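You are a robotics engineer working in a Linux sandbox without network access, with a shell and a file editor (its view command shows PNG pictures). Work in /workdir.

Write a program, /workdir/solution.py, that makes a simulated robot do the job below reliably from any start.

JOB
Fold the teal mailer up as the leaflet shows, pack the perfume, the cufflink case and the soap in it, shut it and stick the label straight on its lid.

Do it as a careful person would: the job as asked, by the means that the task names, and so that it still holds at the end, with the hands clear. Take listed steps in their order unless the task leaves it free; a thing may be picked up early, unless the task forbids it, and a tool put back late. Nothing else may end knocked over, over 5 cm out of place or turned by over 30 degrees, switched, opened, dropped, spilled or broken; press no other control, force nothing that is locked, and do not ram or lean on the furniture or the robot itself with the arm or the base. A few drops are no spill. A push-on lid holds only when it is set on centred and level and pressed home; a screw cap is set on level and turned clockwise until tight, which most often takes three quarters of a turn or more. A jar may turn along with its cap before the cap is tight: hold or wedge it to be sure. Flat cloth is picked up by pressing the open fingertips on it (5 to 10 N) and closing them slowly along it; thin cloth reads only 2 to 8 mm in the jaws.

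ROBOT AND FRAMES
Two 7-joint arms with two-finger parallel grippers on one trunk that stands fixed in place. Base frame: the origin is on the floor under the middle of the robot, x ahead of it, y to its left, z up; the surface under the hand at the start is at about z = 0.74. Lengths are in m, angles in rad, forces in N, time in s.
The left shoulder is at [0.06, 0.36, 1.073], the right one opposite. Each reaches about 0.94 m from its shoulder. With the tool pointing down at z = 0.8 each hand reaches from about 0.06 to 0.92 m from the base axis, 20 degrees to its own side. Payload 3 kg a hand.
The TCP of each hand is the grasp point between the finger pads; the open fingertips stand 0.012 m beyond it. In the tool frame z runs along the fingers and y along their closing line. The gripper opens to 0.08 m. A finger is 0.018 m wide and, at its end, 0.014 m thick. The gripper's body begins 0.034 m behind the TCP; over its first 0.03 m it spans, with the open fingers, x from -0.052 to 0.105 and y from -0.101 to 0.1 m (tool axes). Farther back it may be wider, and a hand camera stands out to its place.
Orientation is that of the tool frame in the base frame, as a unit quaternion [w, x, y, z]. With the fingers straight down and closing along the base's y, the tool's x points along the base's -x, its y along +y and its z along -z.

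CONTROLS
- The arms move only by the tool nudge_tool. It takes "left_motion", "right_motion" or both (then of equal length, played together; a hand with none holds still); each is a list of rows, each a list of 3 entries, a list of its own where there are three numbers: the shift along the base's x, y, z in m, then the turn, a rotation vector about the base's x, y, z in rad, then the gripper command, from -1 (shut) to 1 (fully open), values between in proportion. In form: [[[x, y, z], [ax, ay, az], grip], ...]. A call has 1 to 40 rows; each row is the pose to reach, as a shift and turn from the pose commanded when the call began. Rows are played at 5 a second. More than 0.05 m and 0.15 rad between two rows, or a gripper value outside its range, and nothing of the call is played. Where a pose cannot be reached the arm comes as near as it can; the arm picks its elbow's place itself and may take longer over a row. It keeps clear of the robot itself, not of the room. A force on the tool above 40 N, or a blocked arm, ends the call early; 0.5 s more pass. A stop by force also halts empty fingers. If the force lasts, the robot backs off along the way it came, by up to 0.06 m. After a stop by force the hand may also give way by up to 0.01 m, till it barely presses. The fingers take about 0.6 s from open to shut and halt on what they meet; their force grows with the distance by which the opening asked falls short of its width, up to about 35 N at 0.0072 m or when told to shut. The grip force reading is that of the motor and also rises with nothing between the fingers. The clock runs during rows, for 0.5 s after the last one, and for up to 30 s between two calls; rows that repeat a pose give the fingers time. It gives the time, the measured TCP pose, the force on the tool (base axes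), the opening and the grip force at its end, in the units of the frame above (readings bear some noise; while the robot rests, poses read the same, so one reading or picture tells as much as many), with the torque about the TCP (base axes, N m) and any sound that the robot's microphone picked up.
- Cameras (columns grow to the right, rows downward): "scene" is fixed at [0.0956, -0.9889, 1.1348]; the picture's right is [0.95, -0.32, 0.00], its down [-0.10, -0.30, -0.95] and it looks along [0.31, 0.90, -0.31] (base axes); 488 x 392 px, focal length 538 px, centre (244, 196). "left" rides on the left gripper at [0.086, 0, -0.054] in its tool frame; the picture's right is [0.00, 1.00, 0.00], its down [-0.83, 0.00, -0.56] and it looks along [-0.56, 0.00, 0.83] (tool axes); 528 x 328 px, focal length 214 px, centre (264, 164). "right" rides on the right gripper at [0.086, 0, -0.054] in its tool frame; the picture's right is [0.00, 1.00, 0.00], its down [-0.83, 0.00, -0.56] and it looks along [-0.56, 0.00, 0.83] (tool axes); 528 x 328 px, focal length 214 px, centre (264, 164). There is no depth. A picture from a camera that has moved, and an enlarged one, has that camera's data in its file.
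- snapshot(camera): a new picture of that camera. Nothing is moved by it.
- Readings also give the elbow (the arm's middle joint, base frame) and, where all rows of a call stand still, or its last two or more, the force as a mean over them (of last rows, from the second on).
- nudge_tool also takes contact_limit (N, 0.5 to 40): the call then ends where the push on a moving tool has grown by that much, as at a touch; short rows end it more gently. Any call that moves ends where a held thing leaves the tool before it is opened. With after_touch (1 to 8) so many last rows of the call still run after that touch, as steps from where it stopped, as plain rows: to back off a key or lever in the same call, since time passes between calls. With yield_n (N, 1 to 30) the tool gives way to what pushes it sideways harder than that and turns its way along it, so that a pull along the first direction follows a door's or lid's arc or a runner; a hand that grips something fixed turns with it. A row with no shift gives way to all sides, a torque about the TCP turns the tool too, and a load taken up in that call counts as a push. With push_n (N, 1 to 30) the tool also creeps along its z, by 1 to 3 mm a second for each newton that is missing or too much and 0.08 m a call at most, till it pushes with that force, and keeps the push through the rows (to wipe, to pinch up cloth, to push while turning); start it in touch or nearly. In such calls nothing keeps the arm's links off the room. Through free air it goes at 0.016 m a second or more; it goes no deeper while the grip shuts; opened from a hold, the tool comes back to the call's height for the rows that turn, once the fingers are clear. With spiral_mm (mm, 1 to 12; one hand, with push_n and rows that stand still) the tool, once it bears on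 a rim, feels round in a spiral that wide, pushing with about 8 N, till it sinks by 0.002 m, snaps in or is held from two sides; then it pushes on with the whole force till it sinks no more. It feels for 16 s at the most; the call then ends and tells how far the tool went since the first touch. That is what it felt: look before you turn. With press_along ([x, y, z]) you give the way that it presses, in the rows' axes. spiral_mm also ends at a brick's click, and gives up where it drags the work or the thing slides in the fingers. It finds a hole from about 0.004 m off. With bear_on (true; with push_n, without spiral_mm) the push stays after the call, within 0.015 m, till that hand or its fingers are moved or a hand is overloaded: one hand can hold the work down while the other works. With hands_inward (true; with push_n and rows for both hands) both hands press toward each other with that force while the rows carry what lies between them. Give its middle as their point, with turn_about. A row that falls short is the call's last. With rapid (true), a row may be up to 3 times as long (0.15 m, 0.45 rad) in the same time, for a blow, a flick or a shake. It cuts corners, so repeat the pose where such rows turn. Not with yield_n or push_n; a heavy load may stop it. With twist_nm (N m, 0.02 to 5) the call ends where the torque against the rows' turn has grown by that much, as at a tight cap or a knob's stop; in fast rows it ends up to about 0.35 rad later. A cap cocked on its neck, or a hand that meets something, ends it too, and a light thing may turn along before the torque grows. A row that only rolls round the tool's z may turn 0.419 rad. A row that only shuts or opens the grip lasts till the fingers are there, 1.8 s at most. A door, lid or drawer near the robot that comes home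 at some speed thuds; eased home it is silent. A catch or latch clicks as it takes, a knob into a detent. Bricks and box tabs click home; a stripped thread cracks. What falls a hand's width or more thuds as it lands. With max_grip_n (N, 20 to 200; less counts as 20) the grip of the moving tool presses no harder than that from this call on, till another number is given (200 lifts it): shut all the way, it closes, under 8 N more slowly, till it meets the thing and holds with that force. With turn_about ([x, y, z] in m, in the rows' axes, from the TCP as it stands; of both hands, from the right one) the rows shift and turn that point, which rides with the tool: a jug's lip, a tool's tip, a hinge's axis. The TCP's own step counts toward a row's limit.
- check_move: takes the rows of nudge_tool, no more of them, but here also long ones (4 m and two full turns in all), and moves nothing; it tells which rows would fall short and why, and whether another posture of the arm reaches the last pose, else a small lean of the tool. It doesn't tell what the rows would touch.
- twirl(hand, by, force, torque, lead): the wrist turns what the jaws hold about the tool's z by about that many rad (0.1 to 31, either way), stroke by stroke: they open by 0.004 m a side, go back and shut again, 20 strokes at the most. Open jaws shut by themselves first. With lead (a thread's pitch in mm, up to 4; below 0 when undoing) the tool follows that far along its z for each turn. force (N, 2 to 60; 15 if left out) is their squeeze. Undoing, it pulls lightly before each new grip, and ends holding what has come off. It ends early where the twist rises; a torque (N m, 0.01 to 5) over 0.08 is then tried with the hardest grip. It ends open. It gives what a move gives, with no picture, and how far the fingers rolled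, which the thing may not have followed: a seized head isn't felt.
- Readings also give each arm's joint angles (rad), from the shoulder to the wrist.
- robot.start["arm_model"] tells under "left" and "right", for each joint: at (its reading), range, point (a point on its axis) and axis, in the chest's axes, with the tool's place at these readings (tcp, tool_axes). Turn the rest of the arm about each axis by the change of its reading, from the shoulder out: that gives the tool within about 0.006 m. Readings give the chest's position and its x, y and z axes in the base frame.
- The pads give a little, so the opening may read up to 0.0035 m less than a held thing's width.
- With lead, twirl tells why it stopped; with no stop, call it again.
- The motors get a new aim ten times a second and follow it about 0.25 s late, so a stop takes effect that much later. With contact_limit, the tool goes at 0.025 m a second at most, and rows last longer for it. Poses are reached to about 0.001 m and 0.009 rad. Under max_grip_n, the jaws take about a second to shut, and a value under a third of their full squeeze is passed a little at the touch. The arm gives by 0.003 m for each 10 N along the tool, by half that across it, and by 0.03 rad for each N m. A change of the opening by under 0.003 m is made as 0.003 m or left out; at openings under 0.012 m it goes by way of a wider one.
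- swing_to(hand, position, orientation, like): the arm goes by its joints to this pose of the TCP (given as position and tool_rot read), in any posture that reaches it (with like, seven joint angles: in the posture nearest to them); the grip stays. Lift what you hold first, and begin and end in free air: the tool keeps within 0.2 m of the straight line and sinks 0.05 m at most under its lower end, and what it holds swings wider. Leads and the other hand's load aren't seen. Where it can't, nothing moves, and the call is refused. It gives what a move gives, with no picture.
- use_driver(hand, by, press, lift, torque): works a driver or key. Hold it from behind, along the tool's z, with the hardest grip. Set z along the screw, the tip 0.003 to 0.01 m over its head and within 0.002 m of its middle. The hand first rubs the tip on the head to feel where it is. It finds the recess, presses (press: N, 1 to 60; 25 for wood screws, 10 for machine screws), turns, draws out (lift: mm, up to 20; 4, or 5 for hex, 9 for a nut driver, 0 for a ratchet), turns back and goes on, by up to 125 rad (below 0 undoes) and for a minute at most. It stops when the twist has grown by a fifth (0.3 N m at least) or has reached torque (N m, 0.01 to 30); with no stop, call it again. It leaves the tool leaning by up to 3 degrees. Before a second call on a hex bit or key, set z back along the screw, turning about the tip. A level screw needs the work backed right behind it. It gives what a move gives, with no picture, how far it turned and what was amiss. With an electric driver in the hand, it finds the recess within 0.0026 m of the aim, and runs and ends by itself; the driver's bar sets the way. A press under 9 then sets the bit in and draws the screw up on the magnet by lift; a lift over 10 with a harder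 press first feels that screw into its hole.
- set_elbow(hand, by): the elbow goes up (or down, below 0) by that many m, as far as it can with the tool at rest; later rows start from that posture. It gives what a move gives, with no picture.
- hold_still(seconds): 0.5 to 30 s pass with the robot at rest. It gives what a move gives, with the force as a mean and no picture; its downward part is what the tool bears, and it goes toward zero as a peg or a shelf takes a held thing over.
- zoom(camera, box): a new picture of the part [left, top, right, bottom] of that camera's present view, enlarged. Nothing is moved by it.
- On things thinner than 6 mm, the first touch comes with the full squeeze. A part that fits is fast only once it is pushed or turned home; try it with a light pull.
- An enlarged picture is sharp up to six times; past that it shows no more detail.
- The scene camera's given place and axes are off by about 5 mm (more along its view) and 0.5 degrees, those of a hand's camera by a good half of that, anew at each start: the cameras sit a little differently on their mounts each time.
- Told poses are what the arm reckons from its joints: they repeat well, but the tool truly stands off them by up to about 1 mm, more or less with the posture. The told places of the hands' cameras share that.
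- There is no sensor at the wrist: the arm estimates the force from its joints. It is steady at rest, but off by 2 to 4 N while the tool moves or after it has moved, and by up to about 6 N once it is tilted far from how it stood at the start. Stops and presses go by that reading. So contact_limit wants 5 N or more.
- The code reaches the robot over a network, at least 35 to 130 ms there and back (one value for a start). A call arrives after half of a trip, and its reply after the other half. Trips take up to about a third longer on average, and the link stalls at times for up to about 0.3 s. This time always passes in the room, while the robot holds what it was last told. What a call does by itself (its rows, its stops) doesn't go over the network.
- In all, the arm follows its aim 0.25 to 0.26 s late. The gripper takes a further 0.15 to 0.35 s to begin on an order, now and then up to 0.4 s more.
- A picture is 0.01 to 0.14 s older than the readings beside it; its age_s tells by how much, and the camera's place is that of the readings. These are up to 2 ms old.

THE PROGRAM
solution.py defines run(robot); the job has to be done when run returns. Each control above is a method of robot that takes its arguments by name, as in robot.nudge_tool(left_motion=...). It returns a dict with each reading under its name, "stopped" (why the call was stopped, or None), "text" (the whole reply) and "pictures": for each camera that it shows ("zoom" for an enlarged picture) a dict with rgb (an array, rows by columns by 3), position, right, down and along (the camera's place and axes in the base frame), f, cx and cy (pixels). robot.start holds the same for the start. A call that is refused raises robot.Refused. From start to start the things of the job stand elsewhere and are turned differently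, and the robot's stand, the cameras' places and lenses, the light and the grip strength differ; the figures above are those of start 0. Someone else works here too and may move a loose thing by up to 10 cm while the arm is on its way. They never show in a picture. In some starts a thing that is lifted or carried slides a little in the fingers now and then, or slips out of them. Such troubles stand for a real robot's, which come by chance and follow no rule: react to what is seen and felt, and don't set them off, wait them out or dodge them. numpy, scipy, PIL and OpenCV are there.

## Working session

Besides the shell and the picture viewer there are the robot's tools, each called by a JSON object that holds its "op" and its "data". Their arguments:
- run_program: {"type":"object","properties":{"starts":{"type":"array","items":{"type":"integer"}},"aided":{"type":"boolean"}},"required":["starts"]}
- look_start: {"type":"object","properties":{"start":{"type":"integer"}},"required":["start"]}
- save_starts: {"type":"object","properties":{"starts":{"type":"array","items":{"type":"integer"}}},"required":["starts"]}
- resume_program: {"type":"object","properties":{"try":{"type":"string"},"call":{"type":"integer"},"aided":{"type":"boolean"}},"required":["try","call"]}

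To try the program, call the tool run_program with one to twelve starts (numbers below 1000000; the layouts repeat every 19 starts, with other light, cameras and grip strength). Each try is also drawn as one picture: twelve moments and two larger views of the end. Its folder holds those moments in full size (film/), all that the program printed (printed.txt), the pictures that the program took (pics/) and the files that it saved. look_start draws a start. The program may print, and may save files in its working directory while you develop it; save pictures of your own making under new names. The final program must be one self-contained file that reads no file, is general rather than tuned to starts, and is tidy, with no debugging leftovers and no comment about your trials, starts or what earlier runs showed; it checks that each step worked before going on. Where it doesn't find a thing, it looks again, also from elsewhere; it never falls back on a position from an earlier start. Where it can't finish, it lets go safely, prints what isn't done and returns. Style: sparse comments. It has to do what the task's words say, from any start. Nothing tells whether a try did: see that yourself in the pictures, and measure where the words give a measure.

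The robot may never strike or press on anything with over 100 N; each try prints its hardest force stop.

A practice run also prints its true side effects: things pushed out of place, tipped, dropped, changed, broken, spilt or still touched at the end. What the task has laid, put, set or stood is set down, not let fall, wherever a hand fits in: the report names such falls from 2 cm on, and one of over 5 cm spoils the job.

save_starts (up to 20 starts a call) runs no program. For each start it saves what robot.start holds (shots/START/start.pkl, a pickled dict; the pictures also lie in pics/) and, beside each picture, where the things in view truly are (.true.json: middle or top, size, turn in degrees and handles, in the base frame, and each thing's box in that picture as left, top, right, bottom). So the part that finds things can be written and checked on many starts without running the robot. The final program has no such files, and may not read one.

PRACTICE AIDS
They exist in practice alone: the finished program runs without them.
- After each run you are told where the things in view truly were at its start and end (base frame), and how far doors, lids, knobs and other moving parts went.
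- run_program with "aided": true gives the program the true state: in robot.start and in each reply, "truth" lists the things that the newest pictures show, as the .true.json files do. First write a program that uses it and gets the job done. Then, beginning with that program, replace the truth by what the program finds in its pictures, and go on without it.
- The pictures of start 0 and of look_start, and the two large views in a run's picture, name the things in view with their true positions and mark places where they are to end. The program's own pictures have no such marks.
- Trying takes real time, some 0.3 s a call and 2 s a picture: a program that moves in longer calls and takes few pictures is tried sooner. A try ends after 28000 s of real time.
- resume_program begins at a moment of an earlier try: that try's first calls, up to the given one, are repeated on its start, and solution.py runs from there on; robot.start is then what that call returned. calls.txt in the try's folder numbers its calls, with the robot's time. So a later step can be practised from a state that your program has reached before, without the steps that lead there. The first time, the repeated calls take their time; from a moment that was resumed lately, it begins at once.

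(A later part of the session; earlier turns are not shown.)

```bash
cd /workdir; ls; cat mk py last zs
```

```text
dev
last
mk
pics
py
runs
shots
solution.py
start0
zs
#!/bin/bash
cd /workdir; cat dev/core0.py dev/dbg.py "$@" > solution.py
#!/bin/bash
cd /workdir; PYTHONPATH=/workdir/dev:$PYTHONPATH python3 "$@"
#!/bin/bash
cd /workdir; ls -d runs/* | tail -${1:-1} | head -1
#!/bin/bash
cd /workdir; python3 dev/mont.py /tmp/m.png ${1:-3} ${2:-1} $(./last)/pics/*_zoom.png
```

```bash
cd /workdir; cat dev/core0.py; cat dev/dbg.py
```

```text
import numpy as np
from scipy.spatial.transform import Rotation as Rot

HANDS = ("left", "right")
TIP = 12.4


def rot(axis, deg):
    a = np.array({"x": (1, 0, 0), "y": (0, 1, 0), "z": (0, 0, 1)}[axis] if isinstance(axis, str) else axis, float)
    return Rot.from_rotvec(a / np.linalg.norm(a) * np.radians(deg)).as_matrix()


def sind(a):
    return np.sin(np.radians(a))


def cosd(a):
    return np.cos(np.radians(a))


def down(cam, *leans):
    """Fingers down, camera toward azimuth cam; each lean (azimuth, angle) tips the wrist that way."""
    R = rot("z", cam) @ np.diag([1.0, -1.0, -1.0])
    for az, ang in leans:
        R = rot((-sind(az), cosd(az), 0), ang) @ R
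    return R


class Trouble(Exception):
    pass


class Pose:
    """TCP (mm), tool axes and jaw opening (mm)."""

    def __init__(self, p, R, w=0.0):
        self.p, self.R, self.w = np.array(p, float), R, w

    def shifted(self, d):
        return Pose(self.p + d, self.R, self.w)

    def up(self, dz):
        return self.shifted((0, 0, dz))

    def jaws(self, w):
        return Pose(self.p, self.R, w)

    def toward(self, o, t):
        v = Rot.from_matrix(o.R @ self.R.T).as_rotvec()
        return Pose(self.p + (o.p - self.p) * t, Rot.from_rotvec(v * t).as_matrix() @ self.R, self.w + (o.w - self.w) * t)

    def gap(self, o):
        return np.linalg.norm(o.p - self.p), Rot.from_matrix(o.R @ self.R.T).magnitude()


class Frame:
    """A frame on the table; with side -1 its x is mirrored."""

    def __init__(self, o, yaw, side=1):
        self.o, self.yaw, self.side = np.array(o, float), yaw, side
        self.R = rot("z", yaw) @ np.diag([side, 1.0, 1.0])

    def facing(self, side):
        return Frame(self.o, self.yaw, side)

    def world(self, p):
        return np.asarray(p, float) @ self.R.T + self.o

    def local(self, p):
        return (np.asarray(p, float) - self.o) @ self.R

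    def pose(self, p, R, w=0.0, at=(0, 0, 0)):
        """The pose that puts the tool point `at` (from the fingertips' middle) on the local point p."""
        p = np.asarray(p, float) - R @ (np.array(at, float) + (0, 0, TIP))
        return Pose(self.world(p), self.R @ R @ np.diag([1.0, self.side, 1.0]), w)


class Chain:
    """Kinematics of one arm, in mm."""

    def __init__(self, start, h):
        m = start["arm_model"][h]
        C, c = np.array(start["chest axes"]).T, np.array(start["chest position"])
        self.at, self.range = np.array(m["at"]), np.array(m["range"])
        self.point = (np.array(m["point"]) @ C.T + c) * 1000
        self.axis = np.array(m["axis"]) @ C.T
        self.axis /= np.linalg.norm(self.axis, axis=1)[:, None]
        self.tcp, self.R = (C @ m["tcp"] + c) * 1000, C @ np.array(m["tool_axes"]).T

    def forward(self, q):
        R, t, points, axes = np.eye(3), np.zeros(3), [], []
        for p, a, Q in zip(self.point, self.axis, Rot.from_rotvec(self.axis * (q - self.at)[:, None]).as_matrix()):
            points.append(R @ p + t)
            axes.append(R @ a)
            t, R = t + R @ (p - Q @ p), R @ Q
        return R @ self.tcp + t, R @ self.R, np.array(points), np.array(axes)

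    def follow(self, q, pose, steps=3):
        q = np.array(q, float)
        for _ in range(steps):
            p, R, points, axes = self.forward(q)
            J = np.vstack([np.cross(axes, p - points).T / 300, axes.T])
            e = np.r_[(pose.p - p) / 300, Rot.from_matrix(pose.R @ R.T).as_rotvec()]
            q += J.T @ np.linalg.solve(J @ J.T + 1e-3 * np.eye(6), e)
        return q

    def margin(self, q):
        return np.minimum(q - self.range[:, 0], self.range[:, 1] - q)

    def trace(self, q, path):
        """The joint angles along a path, as the arm would pick them."""
        a, out = Pose(*self.forward(q)[:2]), []
        for b in path:
            n = int(max(np.array(a.gap(b)) / (40, 0.15))) + 1
            for i in range(n):
                q = self.follow(q, a.toward(b, (i + 1) / n), 2)
                out.append(q)
            a = b
        return np.array(out)

    def postures(self, q, n=5, step=0.35):
        """Other joint angles that leave the tool where it is."""
        pose, out = Pose(*self.forward(q)[:2]), []
        for sign in (1, -1):
            x, way = q, None
            for _ in range(n):
                p, _, points, axes = self.forward(x)
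                v = np.linalg.svd(np.vstack([np.cross(axes, p - points).T / 300, axes.T]))[2][-1]
                way = v * (sign if way is None else np.sign(v @ way))
                x = self.follow(x + step * way, pose)
                out.append(x)
        return out


class Arms:
    def __init__(self, robot):
        self.robot, self.last = robot, robot.start
        self.cmd = {h: self.measured(h) for h in HANDS}
        self.chain = {h: Chain(robot.start, h) for h in HANDS}

    def joints(self, h):
        return np.array(self.last[h + "_joint angles"])

    def route(self, h, a, b, n=6):
        """Poses from a to b that lean the tool directly and roll it the way its last joint allows."""
        lean = Rot.align_vectors([b.R[:, 2]], [a.R[:, 2]])[0].as_rotvec()
        short = np.degrees(Rot.from_matrix((Rot.from_rotvec(lean).as_matrix() @ a.R).T @ b.R).as_rotvec()[2])
        q = self.joints(h)
        sense = np.sign(self.chain[h].axis[6] @ self.chain[h].R[:, 2])
        wound = q[6] + q[4] * np.cos(q[5]) - self.chain[h].range[6].mean()
        roll = min((short, short - 360 * np.sign(short)), key=lambda r: abs(wound + sense * np.radians(r)))
        n = int(max(np.linalg.norm(b.p - a.p) / 40, np.hypot(np.linalg.norm(lean), np.radians(roll)) / 0.135)) + 1
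        return [Pose(a.p + (b.p - a.p) * t, Rot.from_rotvec(lean * t).as_matrix() @ a.R @ rot("z", roll * t), b.w)
                for t in np.arange(1, n + 1) / n]

    def measured(self, h):
        w, x, y, z = self.last[h + "_tool_rot"]
        return Pose(np.array(self.last[h + "_position"]) * 1000, Rot.from_quat([x, y, z, w]).as_matrix(),
                    min(80.0, max(0.0, self.last[h + "_width"] * 1000)))

    def force(self, h):
        return np.array(self.last.get(h + "_mean force", self.last[h + "_wrist_force"]))

    def rows(self, h, poses):
        c = self.cmd[h]
        return [[((q.p - c.p) / 1000).tolist(), Rot.from_matrix(q.R @ c.R.T).as_rotvec().tolist(),
                 float(np.clip(q.w / 40 - 1, -1, 1))] for q in poses]

    def move(self, paths, step=40.0, turn=0.14, **opts):
        paths = {h: p if isinstance(p, list) else [p] for h, p in paths.items()}
        n = max(len(p) for p in paths.values())
        paths = {h: [self.cmd[h]] + p + p[-1:] * (n - len(p)) for h, p in paths.items()}
        fine = {h: [] for h in paths}
        for i in range(n):
            gaps = np.array([p[i].gap(p[i + 1]) for p in paths.values()])
            k = max(1, int(np.ceil((gaps / (step, turn)).max() - 1e-6)))
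            for h, p in paths.items():
                fine[h] += [p[i].toward(p[i + 1], (j + 1) / k).jaws(p[i + 1].w) for j in range(k)]
        for i in range(0, len(next(iter(fine.values()))), 40):
            part = {h: f[i:i + 40] for h, f in fine.items()}
            self.last = self.robot.nudge_tool(**{h + "_motion": self.rows(h, f) for h, f in part.items()}, **opts)
            short = "out of reach" in self.last["text"]
            for h, f in part.items():
                self.cmd[h] = f[-1]
            for h in HANDS:
                now = self.measured(h).jaws(self.cmd[h].w)
                off = now.gap(self.cmd[h])[0] > 1.3 + 1.0 * max(0, np.linalg.norm(self.force(h)) - 1.5)
                if off or (h in part and (short or self.last["stopped"])):
                    if off: print('resync',h,np.round(now.p-self.cmd[h].p,1))
                    self.cmd[h] = now
            if short or (self.last["stopped"] and "contact_limit" not in opts):
                raise Trouble(extra(self.last))
            if self.last["stopped"]:
                return False
        return True

    def prepare(self, h, path):
        """In free air, take a posture from which the path stays inside the joints' ranges."""
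        chain, now = self.chain[h], self.joints(h)

        def worth(q):
            Q = chain.trace(q, path)
            return min(0.5, np.delete(chain.margin(Q), 3, 1).min()) - 0.1 * np.abs(Q[:, 4]).max() - 0.05 * np.linalg.norm(q - now)

        stay = worth(now)
        if stay < 0.3:
            score, q = max(((worth(q), q) for q in chain.postures(now)), key=lambda s: s[0])
            print('prepare',h,round(stay,2),round(score,2),np.round(now,1),np.round(q,1))
            if score > stay + 0.08:
                self.swing(h, self.cmd[h], like=q.tolist())

    def swing(self, h, q, **kw):
        x, y, z, w = Rot.from_matrix(q.R).as_quat()
        self.last = self.robot.swing_to(hand=h, position=(q.p / 1000).tolist(), orientation=[w, x, y, z], **kw)
        self.cmd[h] = q.jaws(self.cmd[h].w)

KNOWN=('stops so far','enlarged','time_s','left_','right_','chest','left joints allow','right joints allow')
def extra(r):
    return ' | '.join(l for l in r['text'].split('\n') if not l.startswith(KNOWN))
def truth(r):
    return {t['name'].replace('teal mailer ',''):t for t in r.get('truth',[])}
def ab(n): return ''.join(w[0] for w in n.split()).upper() if n!='lid' else 'LID'
_seen={}
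def angles(r):
    T=truth(r);m=T.get('teal mailer');v={ab(n):round(t['now']) for n,t in T.items() if 'now' in t}
    s=' '.join(f"{n}={a}" for n,a in v.items() if abs(a-_seen.get(n,0))>=1);_seen.update(v)
    if m:
        M=np.r_[np.array(m['centre'])*1000,m['yaw'],m['tilt']]
        if np.abs(M-_seen.get('M',0)).max()>1.5: _seen['M']=M;s+=' M='+','.join(f'{x:.0f}' for x in M)
    return s
def tframe(r):
    m=truth(r)['teal mailer'];return Frame([m['centre'][0]*1000,m['centre'][1]*1000,740],m['yaw'])
def log(A,tag,hands=HANDS):
    s=f"{tag} t={A.last['time_s']}"
    for h in hands:
        m=A.measured(h);c=A.cmd[h]
        s+=f" {h[0]}:F={np.round(A.force(h)).astype(int).tolist()} w={m.w:.0f}"
    print(s.replace(', ',','),angles(A.last),extra(A.last))
def zoomat(A,X,r_mm,cam='scene'):
    if cam=='scene':
        if not hasattr(A,'sc'): A.sc=(A.robot.start['pictures'].get('scene') or A.robot.snapshot(camera='scene')['pictures']['scene'])
        p=A.sc
    else: p=A.robot.snapshot(camera=cam)['pictures'][cam]
    d=np.array(X)/1000-p['position'];z=d@p['along'];u=np.array([d@p['right'],d@p['down']])/z*p['f']+[p['cx'],p['cy']]
    H,W=p['rgb'].shape[:2];r=min(r_mm/1000/z*p['f'],H/2-1);rx=r*W/H
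    u=np.clip(u,[rx,r],[W-rx,H-r])
    return A.robot.zoom(camera=cam,box=[int(u[0]-rx),int(u[1]-r),int(u[0]+rx),int(u[1]+r)])
def ease(q,hs=(25,10,4,1.5,0)): return [q.up(h) for h in hs]
def peek(A,X,r,cam='scene'):
    A.last['truth']=zoomat(A,X,r,cam).get('truth',[])
class Rec:
    def __init__(s,r): s.r=r;s.start=r.start;s.Refused=r.Refused;s.n=0;s.f=open('replies.txt','w')
    def __getattr__(s,k):
        def f(**kw):
            s.n+=1;o=getattr(s.r,k)(**kw);s.f.write(f'== {s.n} {k}\n'+o.get('text','')+'\n');s.f.flush();return o
        return f
def run(robot):
    robot=Rec(robot);A=Arms(robot)
    try: main(A,robot)
    except Trouble as e: print('TROUBLE call',robot.n,e)
```

```bash
cd /workdir; cat dev/ops.py; echo ------; cat dev/e1.py; echo ------; cat dev/e3.py; echo -----; cat dev/e4.py; echo -----; cat dev/e5_front.py; echo ----; cat dev/e6.py
```

```text
def pry(F, hinge, y, r, w=0.0, top=30):
    """A finger's flat side bears on a flap's edge and carries it up."""
    P = lambda x, z: F.pose((x, y, z), down(-90), w, (0, 13.6 + w / 2, 0))
    return ([P(hinge + r + 8, z) for z in (30, 12, 4, 1, 0)] + [P(hinge + r, 0)]
            + [P(hinge + (r - 5 + a / 30) * cosd(a), (r - 5 + a / 30) * sind(a)) for a in (0, 0, 3, 8, 15, 22, 30, 40, 49, 58) if a <= top])


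def behind(F, rows):
    return [F.pose((x, 59 + r * cosd(a) + 14 * sind(a), r * sind(a) - 14 * cosd(a)), down(180 + az, (az, lean)))
            for a, r, x, az, lean in rows]


BACK1 = ((21, 120, 83, 0, 67), (30, 115, 83, 0, 74), (45, 110, 83, 0, 78), (60, 100, 83, 3, 78), (75, 90, 82, 14, 75),
         (90, 78, 80, 28, 70), (104, 68, 76, 40, 65))
BACK2 = ((45, 105, 83, 0, 78), (60, 100, 83, 3, 78), (75, 90, 82, 14, 75), (90, 78, 80, 28, 70), (105, 66, 76, 40, 62),
         (120, 56, 70, 45, 50), (132, 52, 64, 45, 40), (143, 50, 62, 45, 35))


def back_path(F):
    return pry(F, 80, 190, 51, top=58) + [F.pose(p, down(cam, (0, lean))) for *p, cam, lean in (
        (150, 190, 35, -100, 5), (150, 180, 10, 180, 42), (126, 175, 7, 180, 42), (112, 205, 10, 180, 48), (98, 170, 14, 180, 54),
        (90, 205, 17, 180, 58), (84, 180, 21, 180, 61))]


def press(q, by=9):
    return [q.up(h) for h in (25, 10, 4, 1.5, 0, -3, -6, -9, -12) if h >= -by]


def front_path(F):
    P = lambda y, z, lean=0: F.pose((72, y, z), down(0, (0, lean)), 0, (0, -13.6, 0))
    path = [P(-128, z) for z in (30, 12, 4, 1, .5)] + [P(-119.5, .5)]
    path += [P(-59 - (55.5 + a / 30) * cosd(a), (55.5 + a / 30) * sind(a)) for a in (.5, .5, 3, 8, 15, 22, 30, 40, 49, 58)]
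    path += [P(-110, 45), P(-126, 22), P(-123, 7)]
    path += [P(-59 - 60 * cosd(a), 60 * sind(a) - 13, max(0, a - 40) / 2) for a in (22, 35, 48, 62, 76, 90)]
    return path + [P(-59 - 47 * cosd(a), 47 * sind(a) + 2, 25) for a in (104, 118, 130, 138, 143)]


EARS = {1: ((-30, 44, 0, 0, 42), (0, 42, 0, 0, 43), (20, 42, 0, 0, 44), (40, 42, 0, 0, 45), (58, 42, -6, -5, 45), (74, 42, -22, -15, 42),
            (88, 42, -40, -25, 34), (102, 43, -58, -35, 24), (116, 44, -72, -45, 18), (128, 46, -84, -55, 15), (139, 48, -90, -65, 15)),
        -1: ((-32, 44, -100, 0, 0), (0, 40, -100, -70, 10), (20, 40, -100, -60, 12), (40, 40, -100, -45, 12), (58, 40, -96, -30, 12),
             (74, 39, -90, -15, 12), (88, 39, -82, 0, 12), (102, 39, -72, 10, 12), (116, 41, -62, 20, 12), (128, 43, -54, 30, 12),
             (139, 45, -48, 40, 12))}


def ear_path(F, end):
    """One corner of the shut fingers swings an ear in; end is 1 at the back and -1 at the front."""
    Q = rot("x", -11 * end)
    path = []
    for a, r, cam, az, lean in EARS[end]:
        p = (87.5, 59 * end, 0) + Q @ (r * cosd(a) + 1.5 * sind(a), end * (1.5 * cosd(a) - r * sind(a)), 33)
        path.append(F.pose(p, down(cam, (az, lean)), 0, (-8, 13.6, 0)))
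    return path


def pinch_pose(F):
    return F.pose((-52, -59, 42), down(180, (180, 36)), 0)


def side_pry(F):
    P = lambda x, z: F.pose((x, -2, z), down(-90), 0, (0, 13.6, 0))
    path = [P(226, z) for z in (30, 12, 4, 1, 0)] + [P(217.5, 0)]
    path += [P(155 + (57.5 + a / 30) * cosd(a), (57.5 + a / 30) * sind(a)) for a in (0, 0, 3, 8, 15, 22, 30, 42, 54, 66, 78, 90, 100)]
    return path + [P(170, 64), P(200, 70)]


def inner_point(a, b, r, off=1.5):
    """A point on the inner wall's outer face, with the outer wall raised by a and the inner one by b."""
    top = a + max(0.14 * (b - a), 1.5 * (b - a) - 195)
    return (90.7 + 61.3 * cosd(a) + 6.5 * cosd(top) + r * cosd(b) + off * sind(b), -2,
            1.5 + 61.3 * sind(a) + 6.5 * sind(top) + r * sind(b) - off * cosd(b))


def side_lift(F):
    P = lambda a, b, r, w: F.pose(inner_point(a, b, r, 0), down(-90, (0, 90 - b)), w)
    path = [P(0, 56, 90, 44), P(0, 56, 60, 44), P(0, 58, 40, 44), P(0, 58, 40, 0)]
    path += [P(a, 58 + 0.44 * a, 40, 0) for a in (8, 20, 32, 44, 56, 68, 80, 84)]
    return path + [P(84, 95, 40, 30), P(70, 88, 72, 30)]


def side_raise(F):
    P = lambda a, off, lean, w, y, z: F.pose(inner_point(a, a, 0, off), down(-90, (0, lean)), w, (0, w / 2 + y, z))
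    first = P(40, 1.5, 26, 0, 13.5, -13)
    return ([first.shifted(F.R @ d) for d in ((45, 0, 85), (45, 0, 30), (22, 0, 2))] + [first]
            + [P(a, 1.5, lean, 0, 13.5, -13) for a, lean in ((52, 30), (64, 34))]
            + [F.pose((x, -2, z), down(-90, (0, 38)), w, (0, w / 2 + 13.5, 0)) for x, z, w in ((104, 55, 10), (96, 57, 28), (94, 60, 28), (91, 70, 28), (80, 77, 28))])


def side_shut(F):
    """The outer finger backs the outer wall while the inner one rolls the inner wall down."""
    path = []
    for a, b, r, lean in ((86, 180, 20, 36), (90, 200, 22, 28), (90, 220, 26, 19), (90, 238, 32, 10), (90, 252, 39, 3), (90, 262, 42, 0), (90, 270, 41, 0)):
        p, R = np.array(inner_point(a, b, r)), down(-90, (0, lean))
        out = np.array((sind(a), 0, -cosd(a)))
        w = (((90.7, 0, 1.5) - p) @ out + 1.5) / -(R[:, 1] @ out)
        path.append(F.pose(p, R, w, (0, w / 2, 0)))
    return path


def ear_press(F):
    """Level fingers lie on the far ears' slopes and draw them together, which stands both walls upright."""
    return [F.pose((-101, 0, z), down(0, (180, 68)), w, (-8.8, 0, -8)) for z, w in
            ((100, 46), (74, 46), (66, 46), (62, 46), (59.5, 38), (57, 30), (54.5, 22), (52, 14), (47, 0))]
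------
def main(A,robot):
    W,H='left','right'
    F=tframe(robot.start).facing(-1)
    P=back_path(F);h=F.pose((-70,-30,3),down(-90),80)
    A.move({W:A.route(W,A.cmd[W],P[0].up(60)),H:A.route(H,A.cmd[H],h.up(80))})
    peek(A,F.world((0,80,40)),170)
    A.move({W:P[:5],H:press(h)});log(A,'hold')
    A.move({W:P[5:-5]});log(A,'pry')
    for q in P[-5:]: A.move({W:q},step=10);log(A,'roll',[W])
    peek(A,F.world((0,80,40)),170)
    B=behind(F,BACK1)
    for i,q in enumerate(B): A.move({W:q},step=15);log(A,f'b{i}',[W])
    peek(A,F.world((0,80,60)),170)
    A.move({W:behind(F,BACK2[3::-1]+((35,110,160,0,60),))},step=25);log(A,'rel')
    F=tframe(A.last).facing(-1)
    d=np.array((480,-60,740))-F.o
    g=F.pose((0,55,9),down(-90),80)
    A.move({H:[h,h.up(8),g.shifted(F.R@(0,-10,0))],W:A.cmd[W].up(100)})
    A.move({H:[g,g.shifted(F.R@(0,40,0))]},step=10);log(A,'slid')
    A.move({H:A.cmd[H].up(20)});log(A,'off')
    F=tframe(A.last).facing(-1)
    h=F.pose((-110,28,3),down(-90),80);P=front_pry(F)
    A.move({W:A.route(W,A.cmd[W],F.pose((200,-100,120),down(0)))+[P[0].up(40)],H:h.up(25)})
    A.move({W:P[:5],H:press(h)});log(A,'hold')
    A.move({W:P[5:]});log(A,'pry')
    P=front_push(F)
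    for i,q in enumerate(P): A.move({W:q},step=10);log(A,f'f{i}',[W])
    peek(A,F.world((0,0,60)),170)
    A.move({W:P[-1:]*25})
    A.move({W:[P[-3].up(10),P[-4].up(40),P[-4].up(80)]},step=20);log(A,'rel')
    A.move({H:[h.up(0),h.up(80)]});log(A,'off')
    F=tframe(A.last).facing(-1)
    h=F.pose((-203,0,3),down(180),76);B=behind(F,((35,110,170,0,66),(33,110,95,0,74))+BACK2)
    A.move({H:A.route(H,A.cmd[H],h.up(80)),W:A.route(W,A.cmd[W],F.pose((230,60,130),down(180,(0,40))))})
    A.move({H:press(h),W:B[0]});log(A,'hold')
    for i,q in enumerate(B[1:]): A.move({W:q},step=15);log(A,f'B{i}',[W])
    peek(A,F.world((0,0,60)),170)
    A.move({W:B[-1:]*30});log(A,'held')
    A.move({W:B[-2:3:-1]+behind(F,((60,90,170,10,65),))},step=25);log(A,'rel')
    peek(A,F.world((0,0,60)),170);log(A,'end')
------
def ears(A,F,W):
    P=ear_path(F,1);out=F.R@(30,0,50)
    A.move({W:A.route(W,A.cmd[W],P[0].shifted(out))+P[:1]})
    for i,j in((1,4),(4,8),(8,11)): A.move({W:P[i:j]},step=12);log(A,f'be{j}',[W])
    A.move({W:P[-1:]*6+[P[-2].up(15),P[-3].up(40),P[-4].up(45)]});log(A,'rel',[W])
    P=ear_path(F,-1)
    A.move({W:[P[0].up(55),P[0]]})
    for i,j in((1,4),(4,8),(8,11)): A.move({W:P[i:j]},step=12);log(A,f'fe{j}',[W])
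    A.move({W:P[-1:]*6+[P[-2].up(15),P[-3].up(45)]});log(A,'rel')
def main(A,robot):
    W,H='left','right'
    F=tframe(robot.start).facing(-1)
    A.move({H:A.cmd[H].up(40)});h=F.pose((-203,0,3),down(180),76)
    A.move({H:press(h),W:A.route(W,A.cmd[W],F.pose((260,60,130),down(-90)))})
    ears(A,F,W)
    A.move({H:[h,h.up(90)]})
    W,H=H,W;F=tframe(A.last);g=pinch_pose(F);o=g.shifted(F.R@(0,-8,0))
    A.move({H:A.route(H,A.cmd[H],o.jaws(36).up(45))+[o.jaws(36),o,o,o,o,g]});log(A,'pinch')
    peek(A,F.world((0,0,30)),120)
    F=Frame((440,-20,740),-90);g=pinch_pose(F)
    A.move({H:[g,g.up(-1.5),g.up(-3)]},step=15);log(A,'drag')
    F=tframe(A.last)
    ears(A,F,W)
    P=side_pry(F)
    A.move({W:P[0].up(60)});log(A,'up')
    peek(A,F.world((60,0,30)),120)
-----
def main(A,robot):
    W,H='right','left'
    F=Frame((443,-16,740),-90);g=pinch_pose(F)
    A.move({H:[g.jaws(0),g.jaws(44),g.jaws(44).up(60)],W:A.cmd[W].shifted(F.R@(60,0,0))});log(A,'free')
    P=ear_press(F);R=A.route(H,A.cmd[H],F.pose((-170,-60,140),down(-90,(180,40)),46))
    A.move({H:R});A.prepare(H,P)
    A.move({H:[P[0].shifted(F.R@(-50,0,0)),P[1].shifted(F.R@(-20,0,4))]+P[1:3]});log(A,'over',[H]);print(A.joints(H))
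    for i,q in enumerate(P[3:]):
        A.move({H:q});log(A,f'e{i}',[H])
    peek(A,F.world((-90,0,50)),80)
    P=side_raise(F)
    A.move({W:P[:3]})
    A.move({W:P[3:]},step=12);log(A,'raised')
    if _seen['ROW']<55 or _seen['BW']<80: return
    for i,q in enumerate(side_shut(F)):
        A.move({W:[q,q]},step=8);log(A,f's{i}',[W])
        if i in(6,): peek(A,F.world((80,0,20)),70,W)
    A.move({W:q.jaws(0)});log(A,'sq',[W])
    A.move({W:[q.jaws(0).up(-d) for d in(2,4,6,8)]});log(A,'push',[W])
    A.move({W:q.jaws(40).up(-2)});log(A,'op',[W])
    A.move({W:q.jaws(40).up(70)});log(A,'up',[W])
    peek(A,F.world((70,0,30)),90)
-----
def main(A,robot):
    W,H='left','right'
    F=tframe(robot.start).facing(-1)
    h=F.pose((-92,31,3),down(110),80)
    P = lambda y, z, lean=0, x=22: F.pose((x, y, z), down(0, (0, lean)), 0, (0, -13.6, 0))
    A.move({W:A.route(W,A.cmd[W],P(-128,90)),H:A.route(H,A.cmd[H],h.up(80))})
    A.move({W:[P(-128,z) for z in(30,12,4,1,-1.5)],H:press(h,6)+[h.up(-8)]});log(A,'hold')
    z0=A.measured(W).p[2]-P(0,0).p[2]+.4
    A.move({W:[P(y,z0) for y in(-128,-128,-124,-120,-118.5,-117,-115.5)]});log(A,'edge')
    r=-((A.measured(W).p-P(-59,0).p)@F.R)[1];print(z0,r)
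    A.move({W:[P(-59-(r-3.4-a/9)*cosd(a),z0+(r-3.4-a/9)*sind(a)) for a in(0,3,9,17,26,34)]});log(A,'pry')
    A.move({W:[P(-120,22),P(-126,10),P(-126,3),P(-124,z0)]});log(A,'re',[W])
    A.move({W:[P(-59-r+d,z0) for d in(0,1.5,3,4.5)]});log(A,'edge',[W])
    y0=((A.measured(W).p-P(0,0).p)@F.R)[1]+58.5;print(y0)
    A.move({W:[P(y0-59*cosd(a)+i,59*sind(a)-o) for a,i,o in((12,4,8),(18,4,8),(26,4,8),(36,3,8),(48,2,8),(58,0,9))]});log(A,'pry2')
    A.move({W:[P(-112,36),P(-124,22,0,45),P(-124,12,0,72),P(-121,5,0,72)]});log(A,'re',[W])
    A.move({W:[P(y0 - 59 * cosd(a), 59 * sind(a) - 15, max(0, a - 40) / 2,72) for a in (22, 35, 48, 62, 76, 90)]},step=12);log(A,'90')
    Q=lambda a:P(y0-47*cosd(a),47*sind(a)+2,25,72)
    A.move({W:[Q(a) for a in(104,118,130)]},step=12);log(A,'130',[W])
    if _seen['FW']<60: return
    for a in(138,143,148,153,158,163,168):
        A.move({W:Q(a)});log(A,f'f{a}',[W])
        if np.linalg.norm(A.force(W))>20: break
    peek(A,F.world((30,-30,30)),90,W)
    A.move({W:[Q(a)]*25});log(A,'held',[W])
    A.move({W:[Q(b) for b in(140,120,100,85,70)]+[Q(70).up(60)]},step=20);log(A,'rel')
    A.last=robot.hold_still(seconds=20);peek(A,F.world((30,-30,30)),90,W);log(A,'later')
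----
def slide(A,h,d,turn,by,v,lean=0,**kw):
    peek(A,(500,0,740),400)
    F=tframe(A.last).facing(1 if h=='right' else -1)
    G=lambda F:F.pose((112,130,3+5.3*sind(lean)),down(180,(0,lean)),66)
    g=G(F);c=F.world((0,55,0))
    A.move({h:A.route(h,A.cmd[h],g.up(30))+[g.up(z) for z in(10,4,1.5,0,-by)]});f=A.force(h)[2]
    L=np.linalg.norm(d)+abs(turn)*2.4;n=int(L/v*5)+6
    s=np.cumsum(np.minimum(1,np.minimum(np.arange(1,n+1),np.arange(n,0,-1)*2)/8));s/=s[-1]
    P=[G(Frame(c+np.r_[d,0]*t+rot('z',turn*t)@(F.o-c),F.yaw+turn*t,F.side)).up(-by) for t in s]
    try: A.move({h:P},**kw)
    except Trouble as e: print(str(e)[:90])
    f2=A.force(h);A.move({h:A.cmd[h].up(30)});peek(A,(500,0,740),400);E=tframe(A.last).facing(F.side)
    print(d,turn,by,v,lean,f,np.round(f2),'-> slip',np.round((G(E).p-A.cmd[h].p)[:2]),'of',np.round((A.cmd[h].p-g.p)[:2]),'turn',E.yaw-F.yaw)
def main(A,robot):
    A.move({'left':A.cmd['left'].shifted((0,150,50))})
    slide(A,'right',(0,-60),0,3.5,25)
    slide(A,'right',(0,0),30,3.5,25)
    slide(A,'right',(0,0),-30,2,25)
    slide(A,'right',(0,0),30,2,12)
    slide(A,'right',(0,0),-30,3.5,25,15)
    slide(A,'right',(0,0),30,5,15,15)
```

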